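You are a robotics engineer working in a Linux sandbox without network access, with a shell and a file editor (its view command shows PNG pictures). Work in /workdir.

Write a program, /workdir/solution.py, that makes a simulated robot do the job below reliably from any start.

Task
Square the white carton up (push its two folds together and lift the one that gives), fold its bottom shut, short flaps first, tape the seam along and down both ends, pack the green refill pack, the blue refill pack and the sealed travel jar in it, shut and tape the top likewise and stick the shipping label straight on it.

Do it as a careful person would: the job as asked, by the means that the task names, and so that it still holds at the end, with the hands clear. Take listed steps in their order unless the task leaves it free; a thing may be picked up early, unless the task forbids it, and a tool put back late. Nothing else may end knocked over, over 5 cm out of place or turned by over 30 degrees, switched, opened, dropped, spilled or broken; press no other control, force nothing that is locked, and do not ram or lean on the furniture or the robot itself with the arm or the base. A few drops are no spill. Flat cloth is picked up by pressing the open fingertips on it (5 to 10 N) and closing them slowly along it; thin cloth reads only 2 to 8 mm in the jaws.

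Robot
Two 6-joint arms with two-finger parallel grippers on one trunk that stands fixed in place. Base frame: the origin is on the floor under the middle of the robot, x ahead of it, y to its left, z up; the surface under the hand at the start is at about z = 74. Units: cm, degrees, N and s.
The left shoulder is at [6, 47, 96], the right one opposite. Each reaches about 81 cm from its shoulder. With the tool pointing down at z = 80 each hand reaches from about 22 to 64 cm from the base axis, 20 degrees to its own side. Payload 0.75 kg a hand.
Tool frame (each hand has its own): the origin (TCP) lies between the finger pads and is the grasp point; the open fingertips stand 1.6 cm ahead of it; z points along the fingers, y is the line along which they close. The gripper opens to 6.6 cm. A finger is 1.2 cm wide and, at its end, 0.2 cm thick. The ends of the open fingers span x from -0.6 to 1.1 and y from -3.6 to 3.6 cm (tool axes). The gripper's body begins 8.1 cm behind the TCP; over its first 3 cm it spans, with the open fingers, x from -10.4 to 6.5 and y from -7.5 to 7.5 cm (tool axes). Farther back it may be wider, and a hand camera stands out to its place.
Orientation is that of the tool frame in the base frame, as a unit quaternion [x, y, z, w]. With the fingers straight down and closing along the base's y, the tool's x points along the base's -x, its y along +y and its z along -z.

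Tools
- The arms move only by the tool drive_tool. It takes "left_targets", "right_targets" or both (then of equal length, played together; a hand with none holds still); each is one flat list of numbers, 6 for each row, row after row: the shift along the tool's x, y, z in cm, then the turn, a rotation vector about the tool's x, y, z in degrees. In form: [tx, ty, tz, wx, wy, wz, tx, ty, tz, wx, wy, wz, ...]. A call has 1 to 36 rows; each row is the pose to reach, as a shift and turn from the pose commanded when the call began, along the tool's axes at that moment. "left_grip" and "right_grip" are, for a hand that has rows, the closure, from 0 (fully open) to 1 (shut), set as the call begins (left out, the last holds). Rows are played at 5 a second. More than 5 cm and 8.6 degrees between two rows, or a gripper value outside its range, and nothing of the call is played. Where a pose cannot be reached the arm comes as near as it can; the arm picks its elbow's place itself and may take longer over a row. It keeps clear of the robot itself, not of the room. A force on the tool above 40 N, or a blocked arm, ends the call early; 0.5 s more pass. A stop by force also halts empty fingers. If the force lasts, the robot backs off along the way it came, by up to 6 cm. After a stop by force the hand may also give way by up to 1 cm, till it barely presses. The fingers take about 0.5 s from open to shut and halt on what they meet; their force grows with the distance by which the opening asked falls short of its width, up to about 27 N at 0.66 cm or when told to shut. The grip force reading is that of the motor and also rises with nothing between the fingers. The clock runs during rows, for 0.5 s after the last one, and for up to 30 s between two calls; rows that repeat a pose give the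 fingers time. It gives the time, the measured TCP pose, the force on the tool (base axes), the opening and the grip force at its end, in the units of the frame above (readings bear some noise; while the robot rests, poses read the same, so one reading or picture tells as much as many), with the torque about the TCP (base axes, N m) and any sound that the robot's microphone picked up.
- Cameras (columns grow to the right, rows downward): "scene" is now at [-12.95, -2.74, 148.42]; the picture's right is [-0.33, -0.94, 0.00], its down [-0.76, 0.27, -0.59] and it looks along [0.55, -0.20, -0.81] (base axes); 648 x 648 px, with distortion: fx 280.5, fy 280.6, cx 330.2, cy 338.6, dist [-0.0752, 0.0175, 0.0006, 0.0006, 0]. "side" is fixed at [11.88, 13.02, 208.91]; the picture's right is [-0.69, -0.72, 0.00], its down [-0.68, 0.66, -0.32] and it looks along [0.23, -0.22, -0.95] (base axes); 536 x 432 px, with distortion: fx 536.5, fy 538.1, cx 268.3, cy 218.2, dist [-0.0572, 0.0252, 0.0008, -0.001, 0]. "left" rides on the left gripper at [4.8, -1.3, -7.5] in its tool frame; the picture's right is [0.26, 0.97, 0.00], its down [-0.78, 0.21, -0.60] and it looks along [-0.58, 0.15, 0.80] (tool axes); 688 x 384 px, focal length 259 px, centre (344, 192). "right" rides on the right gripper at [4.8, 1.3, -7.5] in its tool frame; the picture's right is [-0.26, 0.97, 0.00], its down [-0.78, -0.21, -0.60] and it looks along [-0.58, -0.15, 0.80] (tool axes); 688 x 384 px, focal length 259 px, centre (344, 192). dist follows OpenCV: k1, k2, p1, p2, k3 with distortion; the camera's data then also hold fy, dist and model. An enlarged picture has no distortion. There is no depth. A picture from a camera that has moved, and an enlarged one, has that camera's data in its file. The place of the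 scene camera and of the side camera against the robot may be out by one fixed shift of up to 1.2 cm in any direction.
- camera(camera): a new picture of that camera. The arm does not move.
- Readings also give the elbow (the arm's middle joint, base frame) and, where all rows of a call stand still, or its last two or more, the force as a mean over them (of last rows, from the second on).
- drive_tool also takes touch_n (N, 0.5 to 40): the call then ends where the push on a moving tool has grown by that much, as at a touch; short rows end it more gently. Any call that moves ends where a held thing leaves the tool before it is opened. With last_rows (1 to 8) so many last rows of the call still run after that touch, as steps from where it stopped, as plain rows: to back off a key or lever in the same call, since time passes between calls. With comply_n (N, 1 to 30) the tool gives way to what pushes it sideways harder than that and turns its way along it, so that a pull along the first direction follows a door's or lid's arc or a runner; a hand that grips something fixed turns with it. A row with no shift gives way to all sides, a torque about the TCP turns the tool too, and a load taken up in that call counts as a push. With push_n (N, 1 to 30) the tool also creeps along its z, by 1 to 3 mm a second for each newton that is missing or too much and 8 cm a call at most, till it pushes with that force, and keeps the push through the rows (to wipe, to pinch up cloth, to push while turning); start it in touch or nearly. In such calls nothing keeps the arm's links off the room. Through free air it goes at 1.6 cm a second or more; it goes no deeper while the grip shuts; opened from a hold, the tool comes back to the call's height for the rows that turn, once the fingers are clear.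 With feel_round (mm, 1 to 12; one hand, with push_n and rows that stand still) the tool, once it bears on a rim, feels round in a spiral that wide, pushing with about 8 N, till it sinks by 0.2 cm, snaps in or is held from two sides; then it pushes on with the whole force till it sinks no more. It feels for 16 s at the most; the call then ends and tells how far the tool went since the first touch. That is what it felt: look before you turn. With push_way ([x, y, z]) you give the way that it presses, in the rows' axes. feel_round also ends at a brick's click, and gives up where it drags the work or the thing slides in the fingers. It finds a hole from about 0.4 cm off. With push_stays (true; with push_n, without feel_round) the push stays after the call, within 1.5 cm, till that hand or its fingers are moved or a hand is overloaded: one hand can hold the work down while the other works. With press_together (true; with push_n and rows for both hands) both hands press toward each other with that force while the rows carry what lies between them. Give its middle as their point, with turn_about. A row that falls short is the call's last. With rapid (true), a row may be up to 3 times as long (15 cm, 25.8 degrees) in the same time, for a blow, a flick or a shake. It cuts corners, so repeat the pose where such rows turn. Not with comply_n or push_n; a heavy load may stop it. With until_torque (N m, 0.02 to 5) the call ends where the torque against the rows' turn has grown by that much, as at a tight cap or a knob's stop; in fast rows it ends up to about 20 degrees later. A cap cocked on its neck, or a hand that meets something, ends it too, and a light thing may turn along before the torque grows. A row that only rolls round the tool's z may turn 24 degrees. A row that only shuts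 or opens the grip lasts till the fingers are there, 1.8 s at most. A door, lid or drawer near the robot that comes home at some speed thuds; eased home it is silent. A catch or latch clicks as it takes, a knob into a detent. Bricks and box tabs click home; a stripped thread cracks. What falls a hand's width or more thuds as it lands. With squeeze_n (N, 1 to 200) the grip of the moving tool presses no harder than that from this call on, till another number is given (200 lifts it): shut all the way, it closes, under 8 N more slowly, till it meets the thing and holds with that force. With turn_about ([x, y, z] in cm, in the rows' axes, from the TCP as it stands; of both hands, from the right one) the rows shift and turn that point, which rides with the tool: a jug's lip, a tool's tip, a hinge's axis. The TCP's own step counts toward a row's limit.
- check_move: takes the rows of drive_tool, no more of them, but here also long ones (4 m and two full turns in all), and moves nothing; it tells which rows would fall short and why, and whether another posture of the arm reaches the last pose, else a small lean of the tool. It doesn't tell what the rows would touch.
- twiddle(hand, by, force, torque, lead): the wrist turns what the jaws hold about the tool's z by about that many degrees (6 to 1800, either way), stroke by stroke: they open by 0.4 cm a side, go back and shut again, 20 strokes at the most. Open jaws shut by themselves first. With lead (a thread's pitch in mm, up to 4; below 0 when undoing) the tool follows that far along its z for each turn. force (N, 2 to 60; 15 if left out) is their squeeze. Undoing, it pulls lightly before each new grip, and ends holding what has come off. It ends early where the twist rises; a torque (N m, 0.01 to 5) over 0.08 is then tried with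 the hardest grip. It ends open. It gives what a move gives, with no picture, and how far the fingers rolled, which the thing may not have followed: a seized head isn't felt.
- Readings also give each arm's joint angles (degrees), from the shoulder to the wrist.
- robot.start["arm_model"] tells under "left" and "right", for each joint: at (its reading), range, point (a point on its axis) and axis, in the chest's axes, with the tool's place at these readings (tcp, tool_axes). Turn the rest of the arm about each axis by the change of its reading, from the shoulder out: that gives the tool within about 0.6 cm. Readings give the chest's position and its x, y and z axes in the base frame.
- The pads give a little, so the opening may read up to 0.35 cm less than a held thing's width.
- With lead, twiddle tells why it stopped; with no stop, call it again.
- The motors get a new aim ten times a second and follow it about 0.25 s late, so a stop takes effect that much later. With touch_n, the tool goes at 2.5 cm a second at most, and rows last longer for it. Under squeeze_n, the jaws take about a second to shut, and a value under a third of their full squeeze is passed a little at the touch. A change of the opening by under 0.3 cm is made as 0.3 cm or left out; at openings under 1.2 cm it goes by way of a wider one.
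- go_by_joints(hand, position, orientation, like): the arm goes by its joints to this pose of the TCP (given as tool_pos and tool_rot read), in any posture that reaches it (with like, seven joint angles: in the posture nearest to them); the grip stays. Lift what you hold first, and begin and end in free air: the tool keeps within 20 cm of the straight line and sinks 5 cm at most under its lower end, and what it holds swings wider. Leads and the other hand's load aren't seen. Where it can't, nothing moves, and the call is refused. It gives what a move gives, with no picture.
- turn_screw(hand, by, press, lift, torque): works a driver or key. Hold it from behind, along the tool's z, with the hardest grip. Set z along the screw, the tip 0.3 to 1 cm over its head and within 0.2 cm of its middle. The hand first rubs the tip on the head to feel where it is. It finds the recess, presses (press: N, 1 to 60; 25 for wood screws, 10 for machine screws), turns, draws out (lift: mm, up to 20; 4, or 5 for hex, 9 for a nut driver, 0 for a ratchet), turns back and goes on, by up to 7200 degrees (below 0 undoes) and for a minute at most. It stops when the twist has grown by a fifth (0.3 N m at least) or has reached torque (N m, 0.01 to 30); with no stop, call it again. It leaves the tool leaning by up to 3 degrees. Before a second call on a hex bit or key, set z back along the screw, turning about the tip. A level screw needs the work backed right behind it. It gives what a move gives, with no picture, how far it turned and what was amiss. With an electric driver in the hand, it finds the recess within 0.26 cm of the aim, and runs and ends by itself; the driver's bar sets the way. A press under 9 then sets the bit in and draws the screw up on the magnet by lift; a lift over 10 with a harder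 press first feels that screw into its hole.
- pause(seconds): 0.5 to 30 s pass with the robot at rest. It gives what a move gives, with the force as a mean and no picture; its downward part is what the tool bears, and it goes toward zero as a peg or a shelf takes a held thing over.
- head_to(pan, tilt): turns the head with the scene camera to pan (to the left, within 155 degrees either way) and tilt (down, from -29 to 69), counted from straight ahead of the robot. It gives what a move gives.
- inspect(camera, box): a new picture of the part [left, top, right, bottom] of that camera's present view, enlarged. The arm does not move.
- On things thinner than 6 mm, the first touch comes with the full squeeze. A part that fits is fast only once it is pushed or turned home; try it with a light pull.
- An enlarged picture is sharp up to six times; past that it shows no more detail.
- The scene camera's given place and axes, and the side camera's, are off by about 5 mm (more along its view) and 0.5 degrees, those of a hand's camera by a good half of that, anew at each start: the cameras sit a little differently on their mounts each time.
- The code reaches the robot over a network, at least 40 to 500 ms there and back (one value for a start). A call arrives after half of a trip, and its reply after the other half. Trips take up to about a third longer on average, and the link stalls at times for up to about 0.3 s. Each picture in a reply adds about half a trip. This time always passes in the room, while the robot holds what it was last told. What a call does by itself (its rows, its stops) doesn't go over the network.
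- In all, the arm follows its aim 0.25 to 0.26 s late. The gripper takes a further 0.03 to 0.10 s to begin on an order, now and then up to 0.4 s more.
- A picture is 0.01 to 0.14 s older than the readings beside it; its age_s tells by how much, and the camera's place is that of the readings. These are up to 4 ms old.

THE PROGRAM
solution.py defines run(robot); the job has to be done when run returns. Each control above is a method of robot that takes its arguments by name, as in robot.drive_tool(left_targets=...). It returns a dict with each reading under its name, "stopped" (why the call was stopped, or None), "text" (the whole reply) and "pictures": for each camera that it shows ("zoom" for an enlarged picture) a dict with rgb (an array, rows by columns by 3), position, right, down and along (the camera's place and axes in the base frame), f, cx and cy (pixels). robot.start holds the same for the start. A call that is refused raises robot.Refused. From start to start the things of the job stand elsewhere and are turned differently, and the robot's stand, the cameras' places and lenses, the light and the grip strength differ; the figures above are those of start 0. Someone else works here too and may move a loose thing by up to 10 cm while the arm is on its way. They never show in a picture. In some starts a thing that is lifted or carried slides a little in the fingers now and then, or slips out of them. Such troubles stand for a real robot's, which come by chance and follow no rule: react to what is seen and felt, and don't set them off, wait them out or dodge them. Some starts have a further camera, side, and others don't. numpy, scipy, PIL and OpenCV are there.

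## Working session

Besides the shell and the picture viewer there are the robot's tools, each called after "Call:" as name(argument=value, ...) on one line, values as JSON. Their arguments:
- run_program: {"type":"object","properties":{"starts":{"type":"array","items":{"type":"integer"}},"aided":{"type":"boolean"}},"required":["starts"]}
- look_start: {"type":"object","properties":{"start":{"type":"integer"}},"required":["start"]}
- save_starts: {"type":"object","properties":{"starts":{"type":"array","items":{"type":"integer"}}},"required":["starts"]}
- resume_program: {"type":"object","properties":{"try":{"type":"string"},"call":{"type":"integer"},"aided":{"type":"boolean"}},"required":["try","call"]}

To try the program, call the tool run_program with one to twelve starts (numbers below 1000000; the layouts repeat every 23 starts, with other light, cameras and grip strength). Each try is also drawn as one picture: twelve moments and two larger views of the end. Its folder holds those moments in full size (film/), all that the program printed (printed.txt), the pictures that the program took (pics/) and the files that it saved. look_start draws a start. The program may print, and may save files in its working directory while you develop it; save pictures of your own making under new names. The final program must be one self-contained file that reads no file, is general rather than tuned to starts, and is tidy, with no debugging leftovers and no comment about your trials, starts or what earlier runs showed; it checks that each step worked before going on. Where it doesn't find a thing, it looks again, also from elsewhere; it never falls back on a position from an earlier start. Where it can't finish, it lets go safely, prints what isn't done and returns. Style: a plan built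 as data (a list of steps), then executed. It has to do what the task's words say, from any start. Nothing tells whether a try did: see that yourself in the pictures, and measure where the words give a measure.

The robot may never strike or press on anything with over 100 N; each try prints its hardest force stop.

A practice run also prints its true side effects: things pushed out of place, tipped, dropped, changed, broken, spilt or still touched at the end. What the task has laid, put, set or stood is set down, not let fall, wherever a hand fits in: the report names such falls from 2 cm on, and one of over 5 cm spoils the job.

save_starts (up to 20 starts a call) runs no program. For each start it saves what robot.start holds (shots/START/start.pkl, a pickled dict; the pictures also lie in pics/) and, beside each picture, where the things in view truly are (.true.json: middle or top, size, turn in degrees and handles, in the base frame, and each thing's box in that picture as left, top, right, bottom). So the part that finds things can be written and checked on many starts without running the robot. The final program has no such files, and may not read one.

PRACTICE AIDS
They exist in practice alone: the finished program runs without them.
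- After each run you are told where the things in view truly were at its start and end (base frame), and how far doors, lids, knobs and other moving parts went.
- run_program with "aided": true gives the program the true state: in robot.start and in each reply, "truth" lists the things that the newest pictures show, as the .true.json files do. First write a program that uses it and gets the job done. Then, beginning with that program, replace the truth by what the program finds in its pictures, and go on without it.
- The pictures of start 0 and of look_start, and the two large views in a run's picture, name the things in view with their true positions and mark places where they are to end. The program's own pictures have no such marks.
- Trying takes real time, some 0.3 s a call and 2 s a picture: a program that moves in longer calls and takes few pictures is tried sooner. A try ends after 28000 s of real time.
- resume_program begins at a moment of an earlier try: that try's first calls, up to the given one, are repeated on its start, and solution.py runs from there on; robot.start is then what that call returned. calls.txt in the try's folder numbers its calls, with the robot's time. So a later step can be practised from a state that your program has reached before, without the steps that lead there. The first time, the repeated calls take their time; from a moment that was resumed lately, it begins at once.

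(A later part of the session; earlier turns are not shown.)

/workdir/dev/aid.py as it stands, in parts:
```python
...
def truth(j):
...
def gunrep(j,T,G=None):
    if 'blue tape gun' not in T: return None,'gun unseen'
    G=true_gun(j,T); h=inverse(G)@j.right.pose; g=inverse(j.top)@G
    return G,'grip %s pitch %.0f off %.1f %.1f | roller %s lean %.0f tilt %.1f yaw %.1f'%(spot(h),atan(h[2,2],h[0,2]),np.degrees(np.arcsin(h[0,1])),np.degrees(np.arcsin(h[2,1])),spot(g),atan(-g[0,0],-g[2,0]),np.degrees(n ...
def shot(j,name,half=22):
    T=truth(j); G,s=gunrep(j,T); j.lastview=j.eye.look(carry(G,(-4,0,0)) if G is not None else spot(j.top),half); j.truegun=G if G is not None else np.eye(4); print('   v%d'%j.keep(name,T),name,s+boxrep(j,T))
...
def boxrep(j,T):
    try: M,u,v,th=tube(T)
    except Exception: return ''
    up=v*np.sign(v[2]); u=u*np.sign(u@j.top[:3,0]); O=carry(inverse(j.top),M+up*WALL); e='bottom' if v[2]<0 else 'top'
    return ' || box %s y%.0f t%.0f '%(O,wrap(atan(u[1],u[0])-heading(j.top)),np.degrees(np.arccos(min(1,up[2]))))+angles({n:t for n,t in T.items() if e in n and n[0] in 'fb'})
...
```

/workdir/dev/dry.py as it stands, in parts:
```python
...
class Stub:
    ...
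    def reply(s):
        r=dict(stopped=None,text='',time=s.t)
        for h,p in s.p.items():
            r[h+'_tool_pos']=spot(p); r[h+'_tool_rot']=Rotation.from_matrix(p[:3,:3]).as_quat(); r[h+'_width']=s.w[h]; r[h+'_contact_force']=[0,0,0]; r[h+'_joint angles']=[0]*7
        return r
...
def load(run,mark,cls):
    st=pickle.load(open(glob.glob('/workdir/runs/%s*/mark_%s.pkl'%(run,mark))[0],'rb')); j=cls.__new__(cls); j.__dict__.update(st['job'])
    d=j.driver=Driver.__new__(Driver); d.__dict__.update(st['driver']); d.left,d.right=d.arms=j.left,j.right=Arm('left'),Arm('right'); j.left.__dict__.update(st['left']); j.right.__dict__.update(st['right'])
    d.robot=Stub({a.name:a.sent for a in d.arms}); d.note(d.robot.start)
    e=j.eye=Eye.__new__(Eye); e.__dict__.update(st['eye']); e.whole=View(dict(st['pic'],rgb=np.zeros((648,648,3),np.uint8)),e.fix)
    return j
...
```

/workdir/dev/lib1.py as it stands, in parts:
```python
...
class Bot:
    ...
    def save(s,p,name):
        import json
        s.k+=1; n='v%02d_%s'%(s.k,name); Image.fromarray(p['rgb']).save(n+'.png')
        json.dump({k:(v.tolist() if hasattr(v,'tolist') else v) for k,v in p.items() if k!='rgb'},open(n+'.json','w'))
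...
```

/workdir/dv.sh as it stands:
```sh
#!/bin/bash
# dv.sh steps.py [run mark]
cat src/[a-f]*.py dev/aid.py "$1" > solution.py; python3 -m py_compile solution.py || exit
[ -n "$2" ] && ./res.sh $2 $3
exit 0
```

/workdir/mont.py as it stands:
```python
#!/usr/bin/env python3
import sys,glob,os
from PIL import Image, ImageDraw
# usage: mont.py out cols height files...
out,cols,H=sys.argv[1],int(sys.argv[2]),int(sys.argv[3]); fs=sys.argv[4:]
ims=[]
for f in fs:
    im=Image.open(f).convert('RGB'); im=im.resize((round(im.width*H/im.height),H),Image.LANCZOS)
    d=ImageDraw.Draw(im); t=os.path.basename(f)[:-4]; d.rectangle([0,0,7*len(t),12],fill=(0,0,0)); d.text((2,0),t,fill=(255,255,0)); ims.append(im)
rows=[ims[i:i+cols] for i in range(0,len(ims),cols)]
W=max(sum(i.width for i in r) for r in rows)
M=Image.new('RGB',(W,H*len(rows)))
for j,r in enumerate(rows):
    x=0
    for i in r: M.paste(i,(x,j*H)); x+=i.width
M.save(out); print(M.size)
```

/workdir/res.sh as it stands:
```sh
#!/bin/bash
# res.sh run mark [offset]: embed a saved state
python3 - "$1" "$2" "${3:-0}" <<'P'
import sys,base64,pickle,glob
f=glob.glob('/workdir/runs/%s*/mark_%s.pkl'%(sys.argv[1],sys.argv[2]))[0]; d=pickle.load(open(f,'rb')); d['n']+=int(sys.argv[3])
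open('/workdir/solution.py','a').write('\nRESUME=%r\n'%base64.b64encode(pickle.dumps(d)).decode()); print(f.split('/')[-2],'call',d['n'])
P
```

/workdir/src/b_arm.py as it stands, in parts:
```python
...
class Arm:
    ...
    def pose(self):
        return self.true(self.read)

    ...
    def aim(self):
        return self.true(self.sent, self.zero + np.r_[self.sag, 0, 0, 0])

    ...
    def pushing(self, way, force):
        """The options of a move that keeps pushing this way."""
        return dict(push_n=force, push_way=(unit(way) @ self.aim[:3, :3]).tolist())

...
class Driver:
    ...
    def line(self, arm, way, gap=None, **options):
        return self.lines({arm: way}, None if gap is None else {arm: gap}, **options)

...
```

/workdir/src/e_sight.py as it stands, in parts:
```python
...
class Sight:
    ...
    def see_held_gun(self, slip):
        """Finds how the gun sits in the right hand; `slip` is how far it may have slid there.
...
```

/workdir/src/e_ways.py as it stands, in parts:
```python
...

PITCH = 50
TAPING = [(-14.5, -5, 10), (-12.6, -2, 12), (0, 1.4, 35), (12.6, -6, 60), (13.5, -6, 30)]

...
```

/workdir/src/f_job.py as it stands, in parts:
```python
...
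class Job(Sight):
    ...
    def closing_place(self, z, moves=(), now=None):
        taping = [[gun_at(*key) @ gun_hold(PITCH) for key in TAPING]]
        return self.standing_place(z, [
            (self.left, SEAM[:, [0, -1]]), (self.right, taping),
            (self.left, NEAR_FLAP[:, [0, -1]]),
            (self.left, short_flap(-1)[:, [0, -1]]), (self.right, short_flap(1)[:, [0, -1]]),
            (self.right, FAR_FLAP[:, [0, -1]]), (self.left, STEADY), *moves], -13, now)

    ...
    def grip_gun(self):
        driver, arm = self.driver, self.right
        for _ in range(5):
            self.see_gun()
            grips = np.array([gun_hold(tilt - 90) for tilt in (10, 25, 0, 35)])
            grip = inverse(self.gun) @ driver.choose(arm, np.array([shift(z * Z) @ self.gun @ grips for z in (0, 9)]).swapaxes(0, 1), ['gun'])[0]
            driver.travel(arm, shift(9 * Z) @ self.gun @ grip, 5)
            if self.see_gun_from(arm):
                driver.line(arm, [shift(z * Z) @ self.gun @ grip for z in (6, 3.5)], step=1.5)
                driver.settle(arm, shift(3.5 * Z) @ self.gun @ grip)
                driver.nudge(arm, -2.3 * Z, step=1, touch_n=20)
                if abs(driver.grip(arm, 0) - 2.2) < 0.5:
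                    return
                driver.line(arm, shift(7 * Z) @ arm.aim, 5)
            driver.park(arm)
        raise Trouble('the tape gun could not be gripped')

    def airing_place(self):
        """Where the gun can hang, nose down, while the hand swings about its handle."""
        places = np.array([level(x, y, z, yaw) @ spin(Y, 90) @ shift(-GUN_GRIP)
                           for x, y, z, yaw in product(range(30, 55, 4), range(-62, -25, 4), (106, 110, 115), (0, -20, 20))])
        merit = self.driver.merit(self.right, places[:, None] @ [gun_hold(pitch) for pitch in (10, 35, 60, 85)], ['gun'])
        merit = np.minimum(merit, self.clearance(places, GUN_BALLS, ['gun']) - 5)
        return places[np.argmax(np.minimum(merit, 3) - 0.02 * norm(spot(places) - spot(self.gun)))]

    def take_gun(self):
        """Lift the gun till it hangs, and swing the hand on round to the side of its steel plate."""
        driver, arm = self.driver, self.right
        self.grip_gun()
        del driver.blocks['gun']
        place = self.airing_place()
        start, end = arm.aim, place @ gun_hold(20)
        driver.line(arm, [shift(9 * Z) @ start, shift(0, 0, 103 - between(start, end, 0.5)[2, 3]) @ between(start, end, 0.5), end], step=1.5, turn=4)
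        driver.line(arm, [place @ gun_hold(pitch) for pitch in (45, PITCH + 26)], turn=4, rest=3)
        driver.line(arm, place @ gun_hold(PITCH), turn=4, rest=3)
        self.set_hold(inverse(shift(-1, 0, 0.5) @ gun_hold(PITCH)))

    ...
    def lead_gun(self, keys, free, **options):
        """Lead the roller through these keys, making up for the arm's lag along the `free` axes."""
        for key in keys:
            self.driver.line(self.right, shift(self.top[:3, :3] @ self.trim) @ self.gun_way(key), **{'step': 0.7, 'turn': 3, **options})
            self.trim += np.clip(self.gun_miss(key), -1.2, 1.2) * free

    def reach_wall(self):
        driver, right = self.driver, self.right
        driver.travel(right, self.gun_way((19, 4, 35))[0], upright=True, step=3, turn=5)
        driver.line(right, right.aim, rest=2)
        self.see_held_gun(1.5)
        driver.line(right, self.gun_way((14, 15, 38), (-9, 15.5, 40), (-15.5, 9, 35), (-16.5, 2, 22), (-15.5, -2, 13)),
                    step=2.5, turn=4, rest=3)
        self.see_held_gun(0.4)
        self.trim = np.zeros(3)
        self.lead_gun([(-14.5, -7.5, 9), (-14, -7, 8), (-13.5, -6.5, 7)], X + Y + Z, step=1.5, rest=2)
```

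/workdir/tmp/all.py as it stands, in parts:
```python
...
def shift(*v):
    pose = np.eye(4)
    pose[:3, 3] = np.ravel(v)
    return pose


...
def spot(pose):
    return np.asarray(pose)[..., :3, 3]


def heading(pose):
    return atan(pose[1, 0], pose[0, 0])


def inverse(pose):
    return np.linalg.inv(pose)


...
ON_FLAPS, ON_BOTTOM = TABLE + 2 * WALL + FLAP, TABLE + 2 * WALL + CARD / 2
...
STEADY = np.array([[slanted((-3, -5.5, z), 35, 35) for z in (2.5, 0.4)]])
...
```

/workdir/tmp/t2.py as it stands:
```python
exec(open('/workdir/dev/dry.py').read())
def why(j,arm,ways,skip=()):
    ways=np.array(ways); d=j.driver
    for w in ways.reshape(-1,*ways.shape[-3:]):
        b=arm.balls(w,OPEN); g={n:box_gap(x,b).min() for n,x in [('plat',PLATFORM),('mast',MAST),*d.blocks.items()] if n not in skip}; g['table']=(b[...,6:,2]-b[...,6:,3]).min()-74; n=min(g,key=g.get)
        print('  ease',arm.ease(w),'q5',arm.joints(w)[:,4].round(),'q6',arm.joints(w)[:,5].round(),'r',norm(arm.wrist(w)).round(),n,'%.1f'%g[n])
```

Call:
resume_program(try="runs/103_start12", call=244, aided=true)

```text
start 12: the program ran to its end; ended at 550 s after 29 calls; force stops 0; side effects: order box back bottom is still touched; order gun is still touched; order box front bottom is still touched; picture: runs/104_start12/film.png
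truly, at the start (base frame, cm): white carton middle [40.0, -12.5, 74.2], turned -90.0 degrees; refill pack middle [26.2, 9.2, 76.0], turned 78.0 degrees; white carton inside top [34.5, -12.5, 81.8], turned -90.0 degrees; refill pack middle [37.0, 10.0, 76.0], turned -93.0 degrees; sealed travel jar middle [27.2, 27.3, 79.1], turned 106.0 degrees; shipping label middle [50.0, 14.0, 81.5], turned -90.0 degrees; white carton left bottom flap middle [30.5, -9.0, 74.8], turned to 0.0 degrees (shut 90.0, open 0.0); white carton left wall middle [40.0, -9.0, 74.8], turned to 2.0 degrees (shut 90.0, open 0.0); white carton front bottom flap middle [30.1, -12.5, 74.2], turned to 0.0 degrees (shut 90.0, open 0.0); white carton left top flap middle [49.5, -9.0, 74.8], turned to 0.0 degrees (shut 90.0, open 0.0); white carton front top flap middle [49.9, -12.5, 74.2], turned to 0.0 degrees (shut 90.0, open 0.0); white carton back bottom flap middle [30.1, -27.5, 75.1], turned to 0.0 degrees (shut 90.0, open 0.0); white carton back wall middle [40.0, -27.5, 75.1], turned to 178.0 degrees (shut 90.0, open 0.0); white carton back top flap middle [49.9, -27.5, 75.1], turned to 0.0 degrees (shut 90.0, open 0.0); label feeder middle [52.6, 14.0, 77.7], turned -90.0 degrees
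truly, at the end (base frame, cm): white carton middle [22.0, -13.2, 87.5], turned -93.0 degrees; refill pack middle [60.8, 37.8, 76.0], turned 0.0 degrees; white carton inside top [29.6, -13.6, 93.0], turned -93.0 degrees; refill pack middle [43.3, 37.7, 76.0], turned -179.0 degrees; sealed travel jar middle [27.2, 27.3, 79.1], turned 106.0 degrees; shipping label middle [50.0, 14.0, 81.5], turned -90.0 degrees; white carton back bottom flap middle [33.4, -14.4, 93.6], turned to 90.5 degrees (shut 90.0, open 0.0); white carton left bottom flap middle [29.8, -6.4, 92.4], turned to 102.0 degrees (shut 90.0, open 0.0); white carton front bottom flap middle [25.7, -13.4, 94.0], turned to 84.6 degrees (shut 90.0, open 0.0); white carton back wall middle [37.3, -14.6, 87.6], turned to 92.6 degrees (shut 90.0, open 0.0); white carton right bottom flap middle [29.4, -21.4, 92.3], turned to 104.9 degrees (shut 90.0, open 0.0); white carton left wall middle [30.2, -2.7, 87.6], turned to 87.4 degrees (shut 90.0, open 0.0); blue tape gun middle [31.4, 6.4, 106.2], turned 82.0 degrees; white carton right wall middle [29.1, -25.1, 87.6], turned to 87.4 degrees (shut 90.0, open 0.0); white carton left top flap middle [30.3, -2.8, 78.1], turned to 1.1 degrees (shut 90.0, open 0.0); white carton front top flap middle [22.9, -13.2, 77.7], turned to 12.1 degrees (shut 90.0, open 0.0)
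truly, parts that move: white carton left bottom flap turns from 90 (shut) to 0 (open) degrees: 0 at the start, 0 to 102.1 on the way, 102 at the end; white carton left wall turns from 90 (shut) to 0 (open) degrees: 2 at the start, 2 to 89.5 on the way, 87.4 at the end; white carton front bottom flap turns from 90 (shut) to 0 (open) degrees: 0 at the start, 0 to 84.6 on the way, 84.6 at the end; white carton left top flap turns from 90 (shut) to 0 (open) degrees: 0 at the start, 0 to 1.1 on the way, 1.1 at the end; white carton front top flap turns from 90 (shut) to 0 (open) degrees: 0 at the start, 0 to 16 on the way, 12.1 at the end; white carton back bottom flap turns from 90 (shut) to 0 (open) degrees: 0 at the start, 0 to 90.5 on the way, 90.5 at the end; white carton back wall turns from 90 (shut) to 0 (open) degrees: 178 at the start, 90.5 to 178 on the way, 92.6 at the end; white carton back top flap turns from 90 (shut) to 0 (open) degrees: 0 at the start, -4.5 to 0 on the way, -3.5 at the end
(-11, -6.5, 9) [-24.    3.6  -0.3] pitch 46 off 0.1 -1.2 | roller [-12.    0.   -7.4] lean 9 tilt 0.1 yaw 0.6 || box [-0.   0.4 -0.2] y0 t1 bbf=88 fbf=83 0.06 2.16
(-8, -6.5, 5) [-24.1   3.7  -0.4] pitch 46 off 4.5 -0.2 | roller [-12.2   0.1  -7.3] lean 11 tilt 0.1 yaw 0.0 || box [-0.   0.4 -0.2] y0 t1 bbf=88 fbf=83 0.86 2.23
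(-7, -6, 3) [-24.1   3.7  -0.3] pitch 46 off 6.1 -1.4 | roller [-11.9   0.5  -5.2] lean 12 tilt 0.1 yaw 1.5 || box [-0.   0.4 -0.2] y0 t1 bbf=88 fbf=83 1.03 2.3
   [254 drive_tool]  ['heard: rip']
(-6, -5.5, 1) [-24.1   3.7  -0.3] pitch 46 off 6.8 -1.0 | roller [-11.6   0.5  -5. ] lean 12 tilt 0.0 yaw 1.6 || box [ 0.4  0.3 -0.2] y1 t1 bbf=88 fbf=83 1.22 2.33
(-5, -5, -1) [-24.    3.7  -0.3] pitch 47 off 7.8 -2.4 | roller [-10.8   0.   -5.1] lean 10 tilt -0.9 yaw 2.7 || box [ 1.2  0.1 -0.1] y2 t1 bbf=89 fbf=84 1.32 2.35
(-4, -4.5, -3) [-24.    3.7  -0.3] pitch 48 off 8.7 -2.6 | roller [-10.8  -0.3  -4.6] lean 10 tilt -1.9 yaw 3.6 || box [ 1.3  0.1 -0.1] y2 t1 bbf=89 fbf=84 1.49 2.4
(-4, -3.5, -3) [-24.1   3.6  -0.3] pitch 48 off 8.7 -5.9 | roller [-10.8  -0.7  -3.6] lean 10 tilt -2.9 yaw 6.5 || box [ 1.3  0.1 -0.1] y2 t1 bbf=89 fbf=84 1.37 2.4
   [266 drive_tool]  ['heard: rip']
(-4, -2, -3) [-24.1   3.7  -0.3] pitch 48 off 9.0 -4.2 | roller [-10.7  -0.3  -2.1] lean 10 tilt -2.1 yaw 4.3 || box [ 1.3  0.1 -0.1] y2 t1 bbf=89 fbf=84 1.31 2.42
   v25 end grip [-24.4   3.6  -0.2] pitch 46 off 0.4 1.0 | roller [-16.4   0.6  -2.1] lean 11 tilt 1.0 yaw -2.4 || box [ 1.3  0.1 -0.1] y2 t1 bbf=90 fbf=84
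#10 wall done: call 273 t=549 cpu 1 margin 2.4
```

```bash
cd /workdir && ls runs/104_start12/pics | tail -4; python3 - <<'E'
from PIL import Image
import glob
a=Image.open(glob.glob('/workdir/runs/104_start12/v025*.png')[0]).convert('RGB').resize((700,700))
f=sorted(glob.glob('/workdir/runs/104_start12/pics/*side.png'))[-1]
b=Image.open(f).convert('RGB').crop((200,130,400,330)).resize((700,700),Image.LANCZOS)
m=Image.new('RGB',(1400,700)); m.paste(a,(0,0)); m.paste(b,(700,0)); m.save('/workdir/tmp/m.png')
E
```

```text
322_side.json
322_side.png
323_zoom.json
323_zoom.png
```

View /workdir/tmp/m.png

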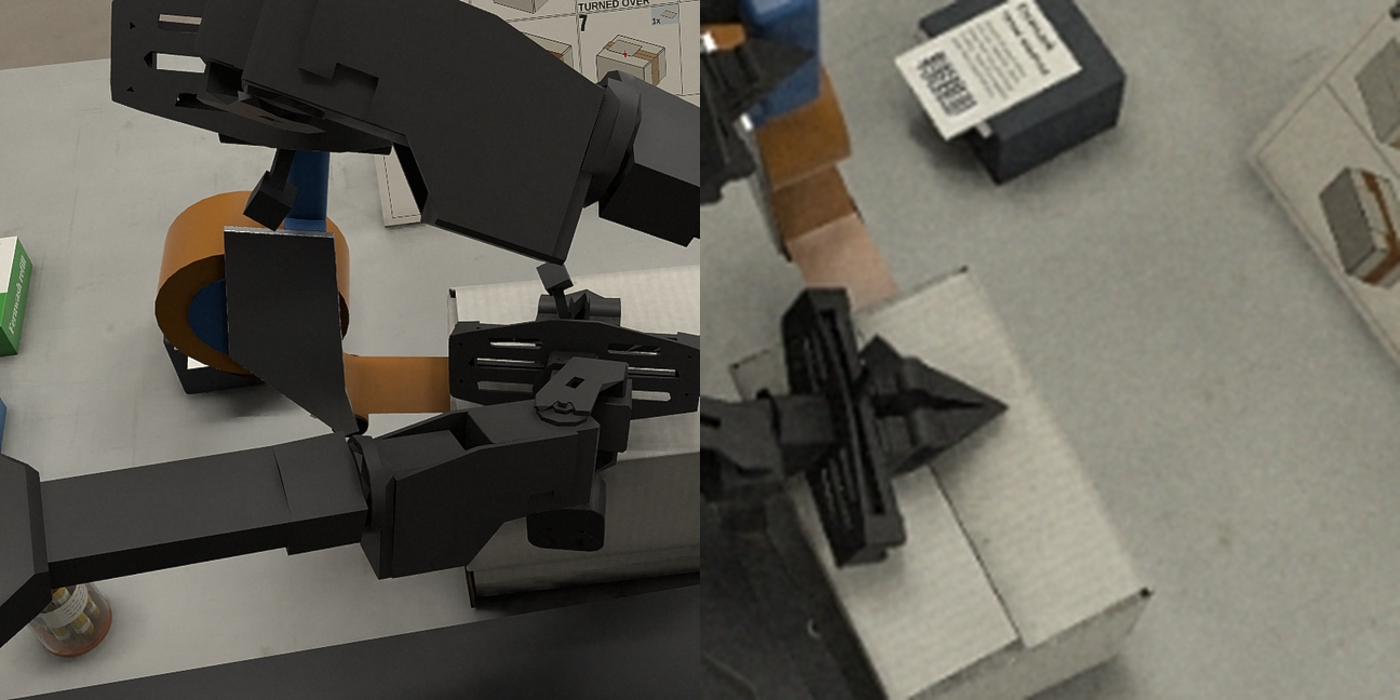

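```bash
cd /workdir && ls runs/070_start16/*.png runs/071_start16/*.png; python3 mont.py tmp/m.png 4 420 $(ls runs/070_start16/*.png runs/071_start16/*.png | grep -v film.png | tail -8)
```

```text
runs/070_start16/film.png
runs/070_start16/v01_down.png
runs/070_start16/v02_pulled.png
runs/071_start16/film.png
runs/071_start16/v01_a.png
runs/071_start16/v02_b.png
runs/071_start16/v03_c.png
runs/071_start16/v04_d.png
(1680, 840)
```

View /workdir/tmp/m.png

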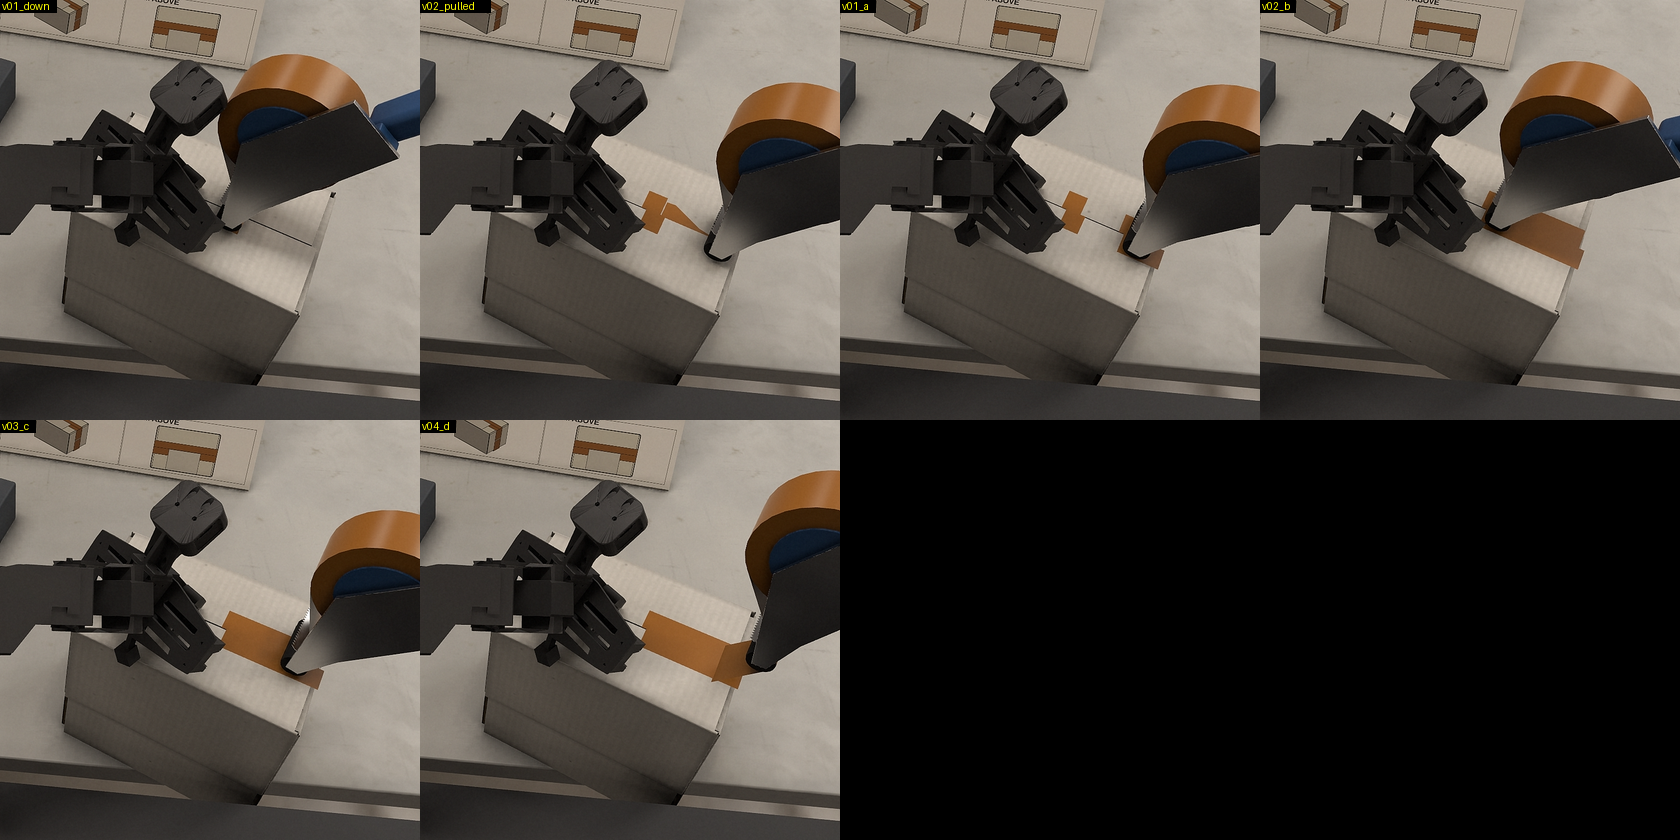

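```bash
cd /workdir && cat > dev/s1.py <<'E'
STEPS=[('survey',),('clear_goods',),('drag_flat',),('square_up',),('stand_up',),('fold_short_flaps',),('fold_long_flaps',),('take_gun',),('reach_wall',),('wall',),('seam',),('finish',)]
def say(j,k):
    T=truth(j); print(k,gunrep(j,T)[1][5:]+boxrep(j,T),j.driver.reply['right_ft_torque'][0])
def wall(j):
    d,left,right=j.driver,j.left,j.right; along=j.top[:3,0]
    d.line(left,shift(-1.2*along)@left.aim,rest=8,push_stays=True,**left.pushing(-Z,16))
    j.lead_gun([(-11,-6.5,9)],Y); j.lead_gun([(-3.5,-6.5,-2)],Y); say(j,'on')
    for z in (-5.5,-4,-2.5,-1): j.lead_gun([(-3.5,z,-2)],Y+Z,step=0.5); say(j,z)
    j.lead_gun([(-12,-1,10),(-12,3,10),(-9.5,3,12)],Y); j.see_held_gun(0.4)
    j.lead_gun([(-9.5,2.5,12)],X+Y); j.lead_gun([(-9.5,1,12)],X+Y)
    d.line(right,right.aim,rest=10,push_stays=True,**right.pushing(-Z,7)); j.shot('corner')
def seam(j):
    d,left,right=j.driver,j.left,j.right
    steady=j.top@STEADY[0]
    d.line(left,[shift(5*Z)@left.aim,shift(2*Z)@steady[0]],step=1.5); say(j,'left up')
    d.line(left,steady[1],step=0.8)
    d.line(left,left.aim,rest=6,push_stays=True,**left.pushing(-Z,14)); j.shot('steady')
    for k in ((-7,1.3,20),(-4,1.3,28),(-1,1.3,30),(3,1.3,30),(7,1.3,30),(10,1.3,30)):
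        j.trim[2]=spot(right.aim@j.hold)[2]-j.top[2,3]-1.3
        j.lead_gun([k],X+Y,**right.pushing(-Z,7)); say(j,k)
    j.shot('end')
def finish(j):
    d,left,right=j.driver,j.left,j.right; along=j.top[:3,0]
    j.trim[2]=0; j.lead_gun([(11,4,35),(14,3,68)],X+Y+Z,step=1.5); j.see_held_gun(0.4); j.lead_gun([(13.5,0.5,68),(13,-0.5,68)],X+Y+Z); say(j,'near')
    j.lead_gun([(10.5,1,73)],Y); say(j,'on')
    d.line(right,right.aim,rest=8,**right.pushing(-along,6)); say(j,'push'); j.see_held_gun(0.4)
    j.trim=spot(inverse(j.top)@right.aim@j.hold)-spot(inverse(j.top)@right.pose@j.hold)
    u=spot(inverse(j.top)@right.pose@j.hold)[0]
    for z in (-1,-2.5,-4,-5.5):
        j.lead_gun([(u,z,64)],Y+Z,step=0.5); say(j,z)
    j.shot('down')
    for l in (55,45,35,25):
        j.lead_gun([(u,-5.5,l)],Y); say(j,l)
    j.lead_gun([(u+3,-5.5,25),(u+8,-2,25)],Y); j.shot('off')
E
./dv.sh dev/s1.py 103 9
```

```text
103_start12 call 244
```

Call:
resume_program(try="runs/103_start12", call=244, aided=true)

```text
start 12: the program ran to its end; ended at 546 s after 19 calls; force stops 0; side effects: order box back bottom is still touched; order gun is still touched; order box front bottom is still touched; picture: runs/105_start12/film.png
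truly, at the start (base frame, cm): white carton middle [40.0, -12.5, 74.2], turned -90.0 degrees; refill pack middle [26.2, 9.2, 76.0], turned 78.0 degrees; white carton inside top [34.5, -12.5, 81.8], turned -90.0 degrees; refill pack middle [37.0, 10.0, 76.0], turned -93.0 degrees; sealed travel jar middle [27.2, 27.3, 79.1], turned 106.0 degrees; shipping label middle [50.0, 14.0, 81.5], turned -90.0 degrees; white carton left bottom flap middle [30.5, -9.0, 74.8], turned to 0.0 degrees (shut 90.0, open 0.0); white carton left wall middle [40.0, -9.0, 74.8], turned to 2.0 degrees (shut 90.0, open 0.0); white carton front bottom flap middle [30.1, -12.5, 74.2], turned to 0.0 degrees (shut 90.0, open 0.0); white carton left top flap middle [49.5, -9.0, 74.8], turned to 0.0 degrees (shut 90.0, open 0.0); white carton front top flap middle [49.9, -12.5, 74.2], turned to 0.0 degrees (shut 90.0, open 0.0); white carton back bottom flap middle [30.1, -27.5, 75.1], turned to 0.0 degrees (shut 90.0, open 0.0); white carton back wall middle [40.0, -27.5, 75.1], turned to 178.0 degrees (shut 90.0, open 0.0); white carton back top flap middle [49.9, -27.5, 75.1], turned to 0.0 degrees (shut 90.0, open 0.0); label feeder middle [52.6, 14.0, 77.7], turned -90.0 degrees
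truly, at the end (base frame, cm): white carton middle [22.7, -12.0, 87.4], turned -95.0 degrees; refill pack middle [60.8, 37.8, 76.0], turned 0.0 degrees; white carton inside top [30.3, -12.6, 93.0], turned -95.0 degrees; refill pack middle [43.3, 37.7, 76.0], turned -179.0 degrees; sealed travel jar middle [27.2, 27.3, 79.1], turned 106.0 degrees; shipping label middle [50.0, 14.0, 81.5], turned -90.0 degrees; white carton back bottom flap middle [34.1, -13.0, 93.6], turned to 91.2 degrees (shut 90.0, open 0.0); white carton left bottom flap middle [30.9, -5.2, 92.4], turned to 102.0 degrees (shut 90.0, open 0.0); white carton front bottom flap middle [26.4, -12.3, 93.8], turned to 86.0 degrees (shut 90.0, open 0.0); white carton back wall middle [38.0, -13.3, 87.6], turned to 90.6 degrees (shut 90.0, open 0.0); white carton right bottom flap middle [29.7, -20.1, 92.2], turned to 104.9 degrees (shut 90.0, open 0.0); white carton left wall middle [31.2, -1.5, 87.5], turned to 89.4 degrees (shut 90.0, open 0.0); blue tape gun middle [32.1, 2.7, 107.2], turned 75.0 degrees; white carton right wall middle [29.5, -23.8, 87.5], turned to 89.4 degrees (shut 90.0, open 0.0); white carton left top flap middle [31.4, -1.6, 78.0], turned to 1.1 degrees (shut 90.0, open 0.0); white carton front top flap middle [23.8, -12.1, 77.7], turned to 14.3 degrees (shut 90.0, open 0.0)
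truly, parts that move: white carton left bottom flap turns from 90 (shut) to 0 (open) degrees: 0 at the start, 0 to 102 on the way, 102 at the end; white carton left wall turns from 90 (shut) to 0 (open) degrees: 2 at the start, 2 to 89.5 on the way, 89.4 at the end; white carton front bottom flap turns from 90 (shut) to 0 (open) degrees: 0 at the start, 0 to 86 on the way, 86 at the end; white carton left top flap turns from 90 (shut) to 0 (open) degrees: 0 at the start, 0 to 1.1 on the way, 1.1 at the end; white carton front top flap turns from 90 (shut) to 0 (open) degrees: 0 at the start, 0 to 15.5 on the way, 14.3 at the end; white carton back bottom flap turns from 90 (shut) to 0 (open) degrees: 0 at the start, 0 to 91.2 on the way, 91.2 at the end; white carton back wall turns from 90 (shut) to 0 (open) degrees: 178 at the start, 90.5 to 178 on the way, 90.6 at the end; white carton back top flap turns from 90 (shut) to 0 (open) degrees: 0 at the start, 0 to 0 on the way, 0 at the end
on [-24.1   3.6  -0.2] pitch 50 off 11.3 -9.5 | roller [-12.2  -1.8  -7.4] lean 14 tilt -4.9 yaw 10.7 || box [-0.1  0.7 -0.2] y0 t1 bbf=91 fbf=86 1.57
-5.5 [-24.2   3.6  -0.2] pitch 50 off 12.7 -11.5 | roller [-12.4  -1.9  -6.5] lean 15 tilt -5.9 yaw 12.4 || box [-0.   0.7 -0.2] y0 t1 bbf=91 fbf=86 1.5
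-4 [-24.2   3.7  -0.2] pitch 50 off 13.0 -10.8 | roller [-12.4  -1.6  -2.9] lean 16 tilt -5.9 yaw 11.5 || box [-0.   0.7 -0.2] y0 t1 bbf=91 fbf=86 1.41
-2.5 [-24.2   3.6  -0.2] pitch 50 off 12.7 -10.8 | roller [-12.3  -1.6  -2.4] lean 16 tilt -5.9 yaw 11.7 || box [-0.   0.7 -0.2] y0 t1 bbf=91 fbf=86 1.41
-1 [-24.2   3.7  -0.2] pitch 51 off 13.0 -9.4 | roller [-12.3  -1.6  -0.9] lean 16 tilt -5.9 yaw 10.1 || box [-0.   0.7 -0.2] y0 t1 bbf=91 fbf=86 1.5
TROUBLE wall the right arm cannot reach far enough
   at l tip [ 34.9 -11.9  94.4] err [ 0.9 -0.5  0.4] F [ 1.9 -0.7 16.6] w 0.0 ease 4.4
   at r tip [ 32.5  -0.7 116. ] err [-0.3 -0.  -0.7] F [ -4.8 -16.6 -12.8] w 2.16 ease 1.0
```

```bash
cd /workdir && sed 's/pitch/p/; s/roller //; s/drive_tool//' runs/105_start12/printed.txt | head -32 | cut -c1-170
```

```text
on [-24.1   3.6  -0.2] p 50 off 11.3 -9.5 | [-12.2  -1.8  -7.4] lean 14 tilt -4.9 yaw 10.7 || box [-0.1  0.7 -0.2] y0 t1 bbf=91 fbf=86 1.57
-5.5 [-24.2   3.6  -0.2] p 50 off 12.7 -11.5 | [-12.4  -1.9  -6.5] lean 15 tilt -5.9 yaw 12.4 || box [-0.   0.7 -0.2] y0 t1 bbf=91 fbf=86 1.5
-4 [-24.2   3.7  -0.2] p 50 off 13.0 -10.8 | [-12.4  -1.6  -2.9] lean 16 tilt -5.9 yaw 11.5 || box [-0.   0.7 -0.2] y0 t1 bbf=91 fbf=86 1.41
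-2.5 [-24.2   3.6  -0.2] p 50 off 12.7 -10.8 | [-12.3  -1.6  -2.4] lean 16 tilt -5.9 yaw 11.7 || box [-0.   0.7 -0.2] y0 t1 bbf=91 fbf=86 1.41
-1 [-24.2   3.7  -0.2] p 51 off 13.0 -9.4 | [-12.3  -1.6  -0.9] lean 16 tilt -5.9 yaw 10.1 || box [-0.   0.7 -0.2] y0 t1 bbf=91 fbf=86 1.5
TROUBLE wall the right arm cannot reach far enough
   at l tip [ 34.9 -11.9  94.4] err [ 0.9 -0.5  0.4] F [ 1.9 -0.7 16.6] w 0.0 ease 4.4
   at r tip [ 32.5  -0.7 116. ] err [-0.3 -0.  -0.7] F [ -4.8 -16.6 -12.8] w 2.16 ease 1.0
```

```bash
cd /workdir && cat > tmp/t4.py <<'E'
exec(open('/workdir/tmp/t2.py').read())
j=load('101',8,Dry); j.driver.blocks={}; j.right.load=j.right.load[:0]; j.left.zero*=0; j.right.zero*=0
TAPING=[(-15,-3,15),(-9,-6.5,9),(-9,-1,9),(0,1.4,35),(12.6,0,68),(12.6,-6,68),(13.5,-6,30)]
for z in (ON_FLAPS,ON_BOTTOM):
  for e in (21,25,28,31):
    out=''
    for PITCH in (10,20,30,40,50):
        j.edge=e; g=j.closing_place(z); out+=' p%d (%.0f %.0f %.0f) %.1f |'%(PITCH,*spot(g)[:2],heading(g),j.margin)
    print(round(z),e,out)
E
python3 tmp/t4.py
```

```text
94 21  p10 (31 -18 -105) 0.7 | p20 (31 -16 -100) 1.2 | p30 (30 -12 -90) 1.6 | p40 (31 -12 -90) 2.4 | p50 (32 -12 -95) 2.5 |
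94 25  p10 (32 -14 -90) -0.5 | p20 (32 -13 -90) 0.2 | p30 (34 -14 -95) 0.8 | p40 (35 -13 -95) 1.8 | p50 (35 -13 -95) 2.0 |
94 28  p10 (35 -16 -95) -1.1 | p20 (35 -14 -95) -0.6 | p30 (35 -13 -90) 0.3 | p40 (36 -12 -90) 1.3 | p50 (36 -12 -90) 1.6 |
94 31  p10 (38 -14 -95) -3.4 | p20 (38 -14 -95) -1.6 | p30 (38 -13 -90) -0.1 | p40 (40 -12 -90) 0.3 | p50 (40 -12 -90) 1.0 |
86 21  p10 (34 -16 -105) 2.5 | p20 (34 -14 -105) 2.5 | p30 (34 -14 -105) 2.5 | p40 (37 -13 -95) 2.5 | p50 (36 -10 -80) 1.3 |
86 25  p10 (35 -14 -95) 1.8 | p20 (36 -14 -100) 2.5 | p30 (36 -13 -95) 2.5 | p40 (36 -13 -95) 2.5 | p50 (36 -10 -80) 1.4 |
86 28  p10 (36 -13 -90) 1.2 | p20 (36 -12 -90) 1.8 | p30 (38 -12 -90) 2.5 | p40 (38 -12 -90) 2.5 | p50 (38 -10 -80) 1.1 |
86 31  p10 (38 -13 -90) 0.3 | p20 (40 -13 -90) 1.0 | p30 (41 -12 -90) 1.8 | p40 (41 -12 -95) 2.3 | p50 (40 -12 -85) 0.9 |
```

```bash
cd /workdir && python3 - <<'E'
s=open('src/e_ways.py').read()
s=s.replace("PITCH = 50","PITCH = 25").replace("TAPING = [(-14.5, -5, 10), (-12.6, -2, 12), (0, 1.4, 35), (12.6, -6, 60), (13.5, -6, 30)]","TAPING = [(-15, -3, 15), (-9, -6.5, 9), (-9, -1, 9), (0, 1.4, 35), (12.6, 0, 68), (12.6, -6, 68), (13.5, -6, 30)]")
open('src/e_ways.py','w').write(s)
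s=open('src/f_job.py').read()
s=s.replace("(45, PITCH + 26)","(35, PITCH + 28)").replace("(10, 35, 60, 85)","(-5, 20, 40, 60)").replace("-2.3 * Z, step=1","-2.6 * Z, step=1")
s=s.replace("(-16.5, 2, 22), (-15.5, -2, 13))","(-16, 2, 26), (-15, -3, 17))").replace("[(-14.5, -7.5, 9), (-14, -7, 8), (-13.5, -6.5, 7)]","[(-14.5, -7.5, 14), (-14, -7, 14), (-13.5, -6.5, 14)]")
open('src/f_job.py','w').write(s)
s=open('dev/s1.py').read()
a=s.index("    j.lead_gun([(-11,-6.5,9)],Y)"); b=s.index("    j.lead_gun([(-9.5,2.5,12)]")
s=s[:a]+'''    for k in ((-11,-6.5,12),(-9,-6.5,9),(-8,-6.5,7),(-7,-6.5,5)): j.lead_gun([k],Y); say(j,k)
    for z in (-5.5,-4,-2.5,-1): j.lead_gun([(-7,z,5)],Y+Z,step=0.5); say(j,z)
    j.lead_gun([(-12.5,-1,15),(-12.5,3,22),(-9.5,3,18)],Y); j.see_held_gun(0.4)
'''+s[b:]
s=s.replace("(-9.5,2.5,12)","(-9.5,2.5,18)").replace("(-9.5,1,12)","(-9.5,1,18)")
open('dev/s1.py','w').write(s)
E
cat > tmp/t3.py <<'E'
exec(open('/workdir/tmp/t2.py').read())
exec(open('/workdir/dev/s1.py').read())
def say(*a): pass
j=load('101',7,Dry); j.take_gun(); j.reach_wall(); wall(j); seam(j); finish(j); print('ok',j.driver.robot.t)
E
python3 tmp/t3.py 2>&1 | tail -12 | cut -c1-200; ./dv.sh dev/s1.py 101 7
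```

```text
ok 111.59999999999998
101_start12 call 220
```

Call:
resume_program(try="runs/101_start12", call=220, aided=true)

```text
start 12: the program ran to its end; ended at 646 s after 140 calls; force stops 0; side effects: order box is still touched; order box back bottom is still touched; order box front bottom is still touched; order gun is still touched; picture: runs/106_start12/film.png
truly, at the start (base frame, cm): white carton middle [40.0, -12.5, 74.2], turned -90.0 degrees; refill pack middle [26.2, 9.2, 76.0], turned 78.0 degrees; white carton inside top [34.5, -12.5, 81.8], turned -90.0 degrees; refill pack middle [37.0, 10.0, 76.0], turned -93.0 degrees; sealed travel jar middle [27.2, 27.3, 79.1], turned 106.0 degrees; shipping label middle [50.0, 14.0, 81.5], turned -90.0 degrees; white carton left bottom flap middle [30.5, -9.0, 74.8], turned to 0.0 degrees (shut 90.0, open 0.0); white carton left wall middle [40.0, -9.0, 74.8], turned to 2.0 degrees (shut 90.0, open 0.0); white carton front bottom flap middle [30.1, -12.5, 74.2], turned to 0.0 degrees (shut 90.0, open 0.0); white carton left top flap middle [49.5, -9.0, 74.8], turned to 0.0 degrees (shut 90.0, open 0.0); white carton front top flap middle [49.9, -12.5, 74.2], turned to 0.0 degrees (shut 90.0, open 0.0); white carton back bottom flap middle [30.1, -27.5, 75.1], turned to 0.0 degrees (shut 90.0, open 0.0); white carton back wall middle [40.0, -27.5, 75.1], turned to 178.0 degrees (shut 90.0, open 0.0); white carton back top flap middle [49.9, -27.5, 75.1], turned to 0.0 degrees (shut 90.0, open 0.0); label feeder middle [52.6, 14.0, 77.7], turned -90.0 degrees
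truly, at the end (base frame, cm): white carton middle [17.5, -12.8, 87.2], turned -91.0 degrees; refill pack middle [60.8, 37.8, 76.0], turned 0.0 degrees; white carton inside top [25.0, -12.9, 92.9], turned -91.0 degrees; refill pack middle [43.3, 37.7, 76.0], turned -179.0 degrees; sealed travel jar middle [27.2, 27.3, 79.1], turned 106.0 degrees; shipping label middle [50.0, 14.0, 81.5], turned -90.0 degrees; white carton left bottom flap middle [25.0, -5.8, 92.3], turned to 101.7 degrees (shut 90.0, open 0.0); white carton front bottom flap middle [21.2, -12.8, 93.4], turned to 88.5 degrees (shut 90.0, open 0.0); white carton back bottom flap middle [28.9, -13.6, 93.5], turned to 91.0 degrees (shut 90.0, open 0.0); white carton left wall middle [25.4, -2.0, 87.4], turned to 87.4 degrees (shut 90.0, open 0.0); white carton back wall middle [32.9, -13.6, 87.6], turned to 92.6 degrees (shut 90.0, open 0.0); white carton right bottom flap middle [25.1, -21.0, 91.4], turned to 116.8 degrees (shut 90.0, open 0.0); white carton right wall middle [25.1, -24.4, 87.4], turned to 87.4 degrees (shut 90.0, open 0.0); blue tape gun middle [27.1, -25.0, 108.9], turned 89.0 degrees; white carton right top flap middle [25.4, -24.3, 77.9], turned to 2.2 degrees (shut 90.0, open 0.0); label feeder middle [52.6, 14.0, 77.7], turned -90.0 degrees
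truly, parts that move: white carton left bottom flap turns from 90 (shut) to 0 (open) degrees: 0 at the start, 0 to 102.1 on the way, 101.7 at the end; white carton left wall turns from 90 (shut) to 0 (open) degrees: 2 at the start, 2 to 89.5 on the way, 87.4 at the end; white carton front bottom flap turns from 90 (shut) to 0 (open) degrees: 0 at the start, 0 to 88.6 on the way, 88.5 at the end; white carton left top flap turns from 90 (shut) to 0 (open) degrees: 0 at the start, -4.1 to 1.1 on the way, -4.1 at the end; white carton front top flap turns from 90 (shut) to 0 (open) degrees: 0 at the start, 0 to 16 on the way, 3.9 at the end; white carton back bottom flap turns from 90 (shut) to 0 (open) degrees: 0 at the start, 0 to 91.2 on the way, 91 at the end; white carton back wall turns from 90 (shut) to 0 (open) degrees: 178 at the start, 90.5 to 178 on the way, 92.6 at the end; white carton back top flap turns from 90 (shut) to 0 (open) degrees: 0 at the start, -4.5 to 0 on the way, -4.4 at the end
ox [ 1.  -4.5 -0.3] y4 t2 bbf=90 fbf=88 1.53
   v28 end grip [-28.3   4.5   0.5] pitch 11 off 44.9 4.8 | roller [-6.2  3.1  1.3] lean 77 tilt 12.1 yaw 2.5 || box [ 1.  -4.5 -0.3] y4 t2 bbf=90 fbf=88
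#11 seam done: call 310 t=590 cpu 1 margin 2.4
   v29 held q 0.56 err [ 5.1  4.3 -3.8] grip [-29.8   3.6   0.5] pitch 13 off 1.9 -0.7 | roller [9.4 2.8 1. ] lean 68 tilt 2.9 yaw 5.3
near [-29.9   3.5   0.4] pitch 10 off -6.1 0.0 | roller [11.1 -3.6  1. ] lean 69 tilt 1.0 yaw -6.7 || box [ 1.  -4.5 -0.3] y4 t2 bbf=90 fbf=88 0.07
on [-29.9   3.5   0.4] pitch 11 off -7.4 0.0 | roller [ 9.2 -3.9  0.9] lean 72 tilt 1.9 yaw -7.4 || box [ 1.  -4.5 -0.3] y4 t2 bbf=90 fbf=88 -0.46
push [-29.9   3.5   0.4] pitch 11 off -7.5 -0.5 | roller [ 6.9 -3.9  1. ] lean 72 tilt 1.2 yaw -7.2 || box [ 1.  -4.5 -0.3] y4 t2 bbf=90 fbf=88 -0.41
   v30 held q 0.89 err [ 1.   1.2 -1.4] grip [-30.    3.4   0.4] pitch 11 off -7.6 -0.5 | roller [ 6.9 -3.9  1. ] lean 72 tilt 1.1 yaw -7.3
-1 [-29.9   3.4   0.3] pitch 12 off -6.8 0.2 | roller [ 6.  -2.1  0.9] lean 67 tilt -0.1 yaw -3.4 || box [ 1.  -4.5 -0.3] y4 t2 bbf=90 fbf=88 -0.02
-2.5 [-29.9   3.6   0.3] pitch 14 off -3.0 0.7 | roller [ 5.5 -2.2  1. ] lean 70 tilt 1.0 yaw -5.5 || box [ 1.  -4.5 -0.3] y4 t2 bbf=90 fbf=88 0.25
-4 [-29.9   3.7   0.3] pitch 13 off 0.3 -0.2 | roller [ 4.6 -2.4  0.9] lean 73 tilt 0.1 yaw -4.1 || box [ 1.  -4.5 -0.3] y4 t2 bbf=90 fbf=88 0.58
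-5.5 [-29.8   3.7   0.3] pitch 13 off 3.0 -0.0 | roller [ 4.1 -2.4  0.7] lean 76 tilt 0.1 yaw -4.1 || box [ 1.  -4.5 -0.3] y4 t2 bbf=90 fbf=88 0.89
   v31 down grip [-29.8   3.7   0.3] pitch 13 off 3.0 -0.0 | roller [ 4.1 -2.4  0.7] lean 76 tilt 0.1 yaw -4.1 || box [ 1.  -4.5 -0.3] y4 t2 bbf=90 fbf=88
55 [-29.8   3.7   0.3] pitch 13 off 5.2 0.0 | roller [ 2.5 -2.7  0.9] lean 70 tilt -1.2 yaw -3.9 || box [ 1.  -4.5 -0.3] y4 t2 bbf=90 fbf=88 0.86
45 [-29.7   3.8   0.3] pitch 14 off 7.3 0.7 | roller [ 0.6 -2.9  1. ] lean 63 tilt -1.9 yaw -4.7 || box [ 1.  -4.5 -0.3] y4 t2 bbf=90 fbf=88 0.85
35 [-29.7   3.8   0.3] pitch 15 off 10.1 1.4 | roller [-0.9 -2.8  1. ] lean 55 tilt -1.9 yaw -5.1 || box [ 1.  -4.5 -0.3] y4 t2 bbf=90 fbf=88 0.71
25 [-29.6   3.8   0.3] pitch 19 off 10.4 2.1 | roller [-1.  -2.6  1. ] lean 46 tilt -2.0 yaw -5.6 || box [ 1.  -4.5 -0.3] y4 t2 bbf=91 fbf=88 0.42
   v32 off grip [-29.6   3.7   0.3] pitch 11 off 6.5 1.2 | roller [ 7.7 -1.8  1.1] lean 41 tilt -0.1 yaw -3.0 || box [ 1.  -4.5 -0.3] y4 t2 bbf=91 fbf=88
#12 finish done: call 360 t=645 cpu 3 margin 2.4
```

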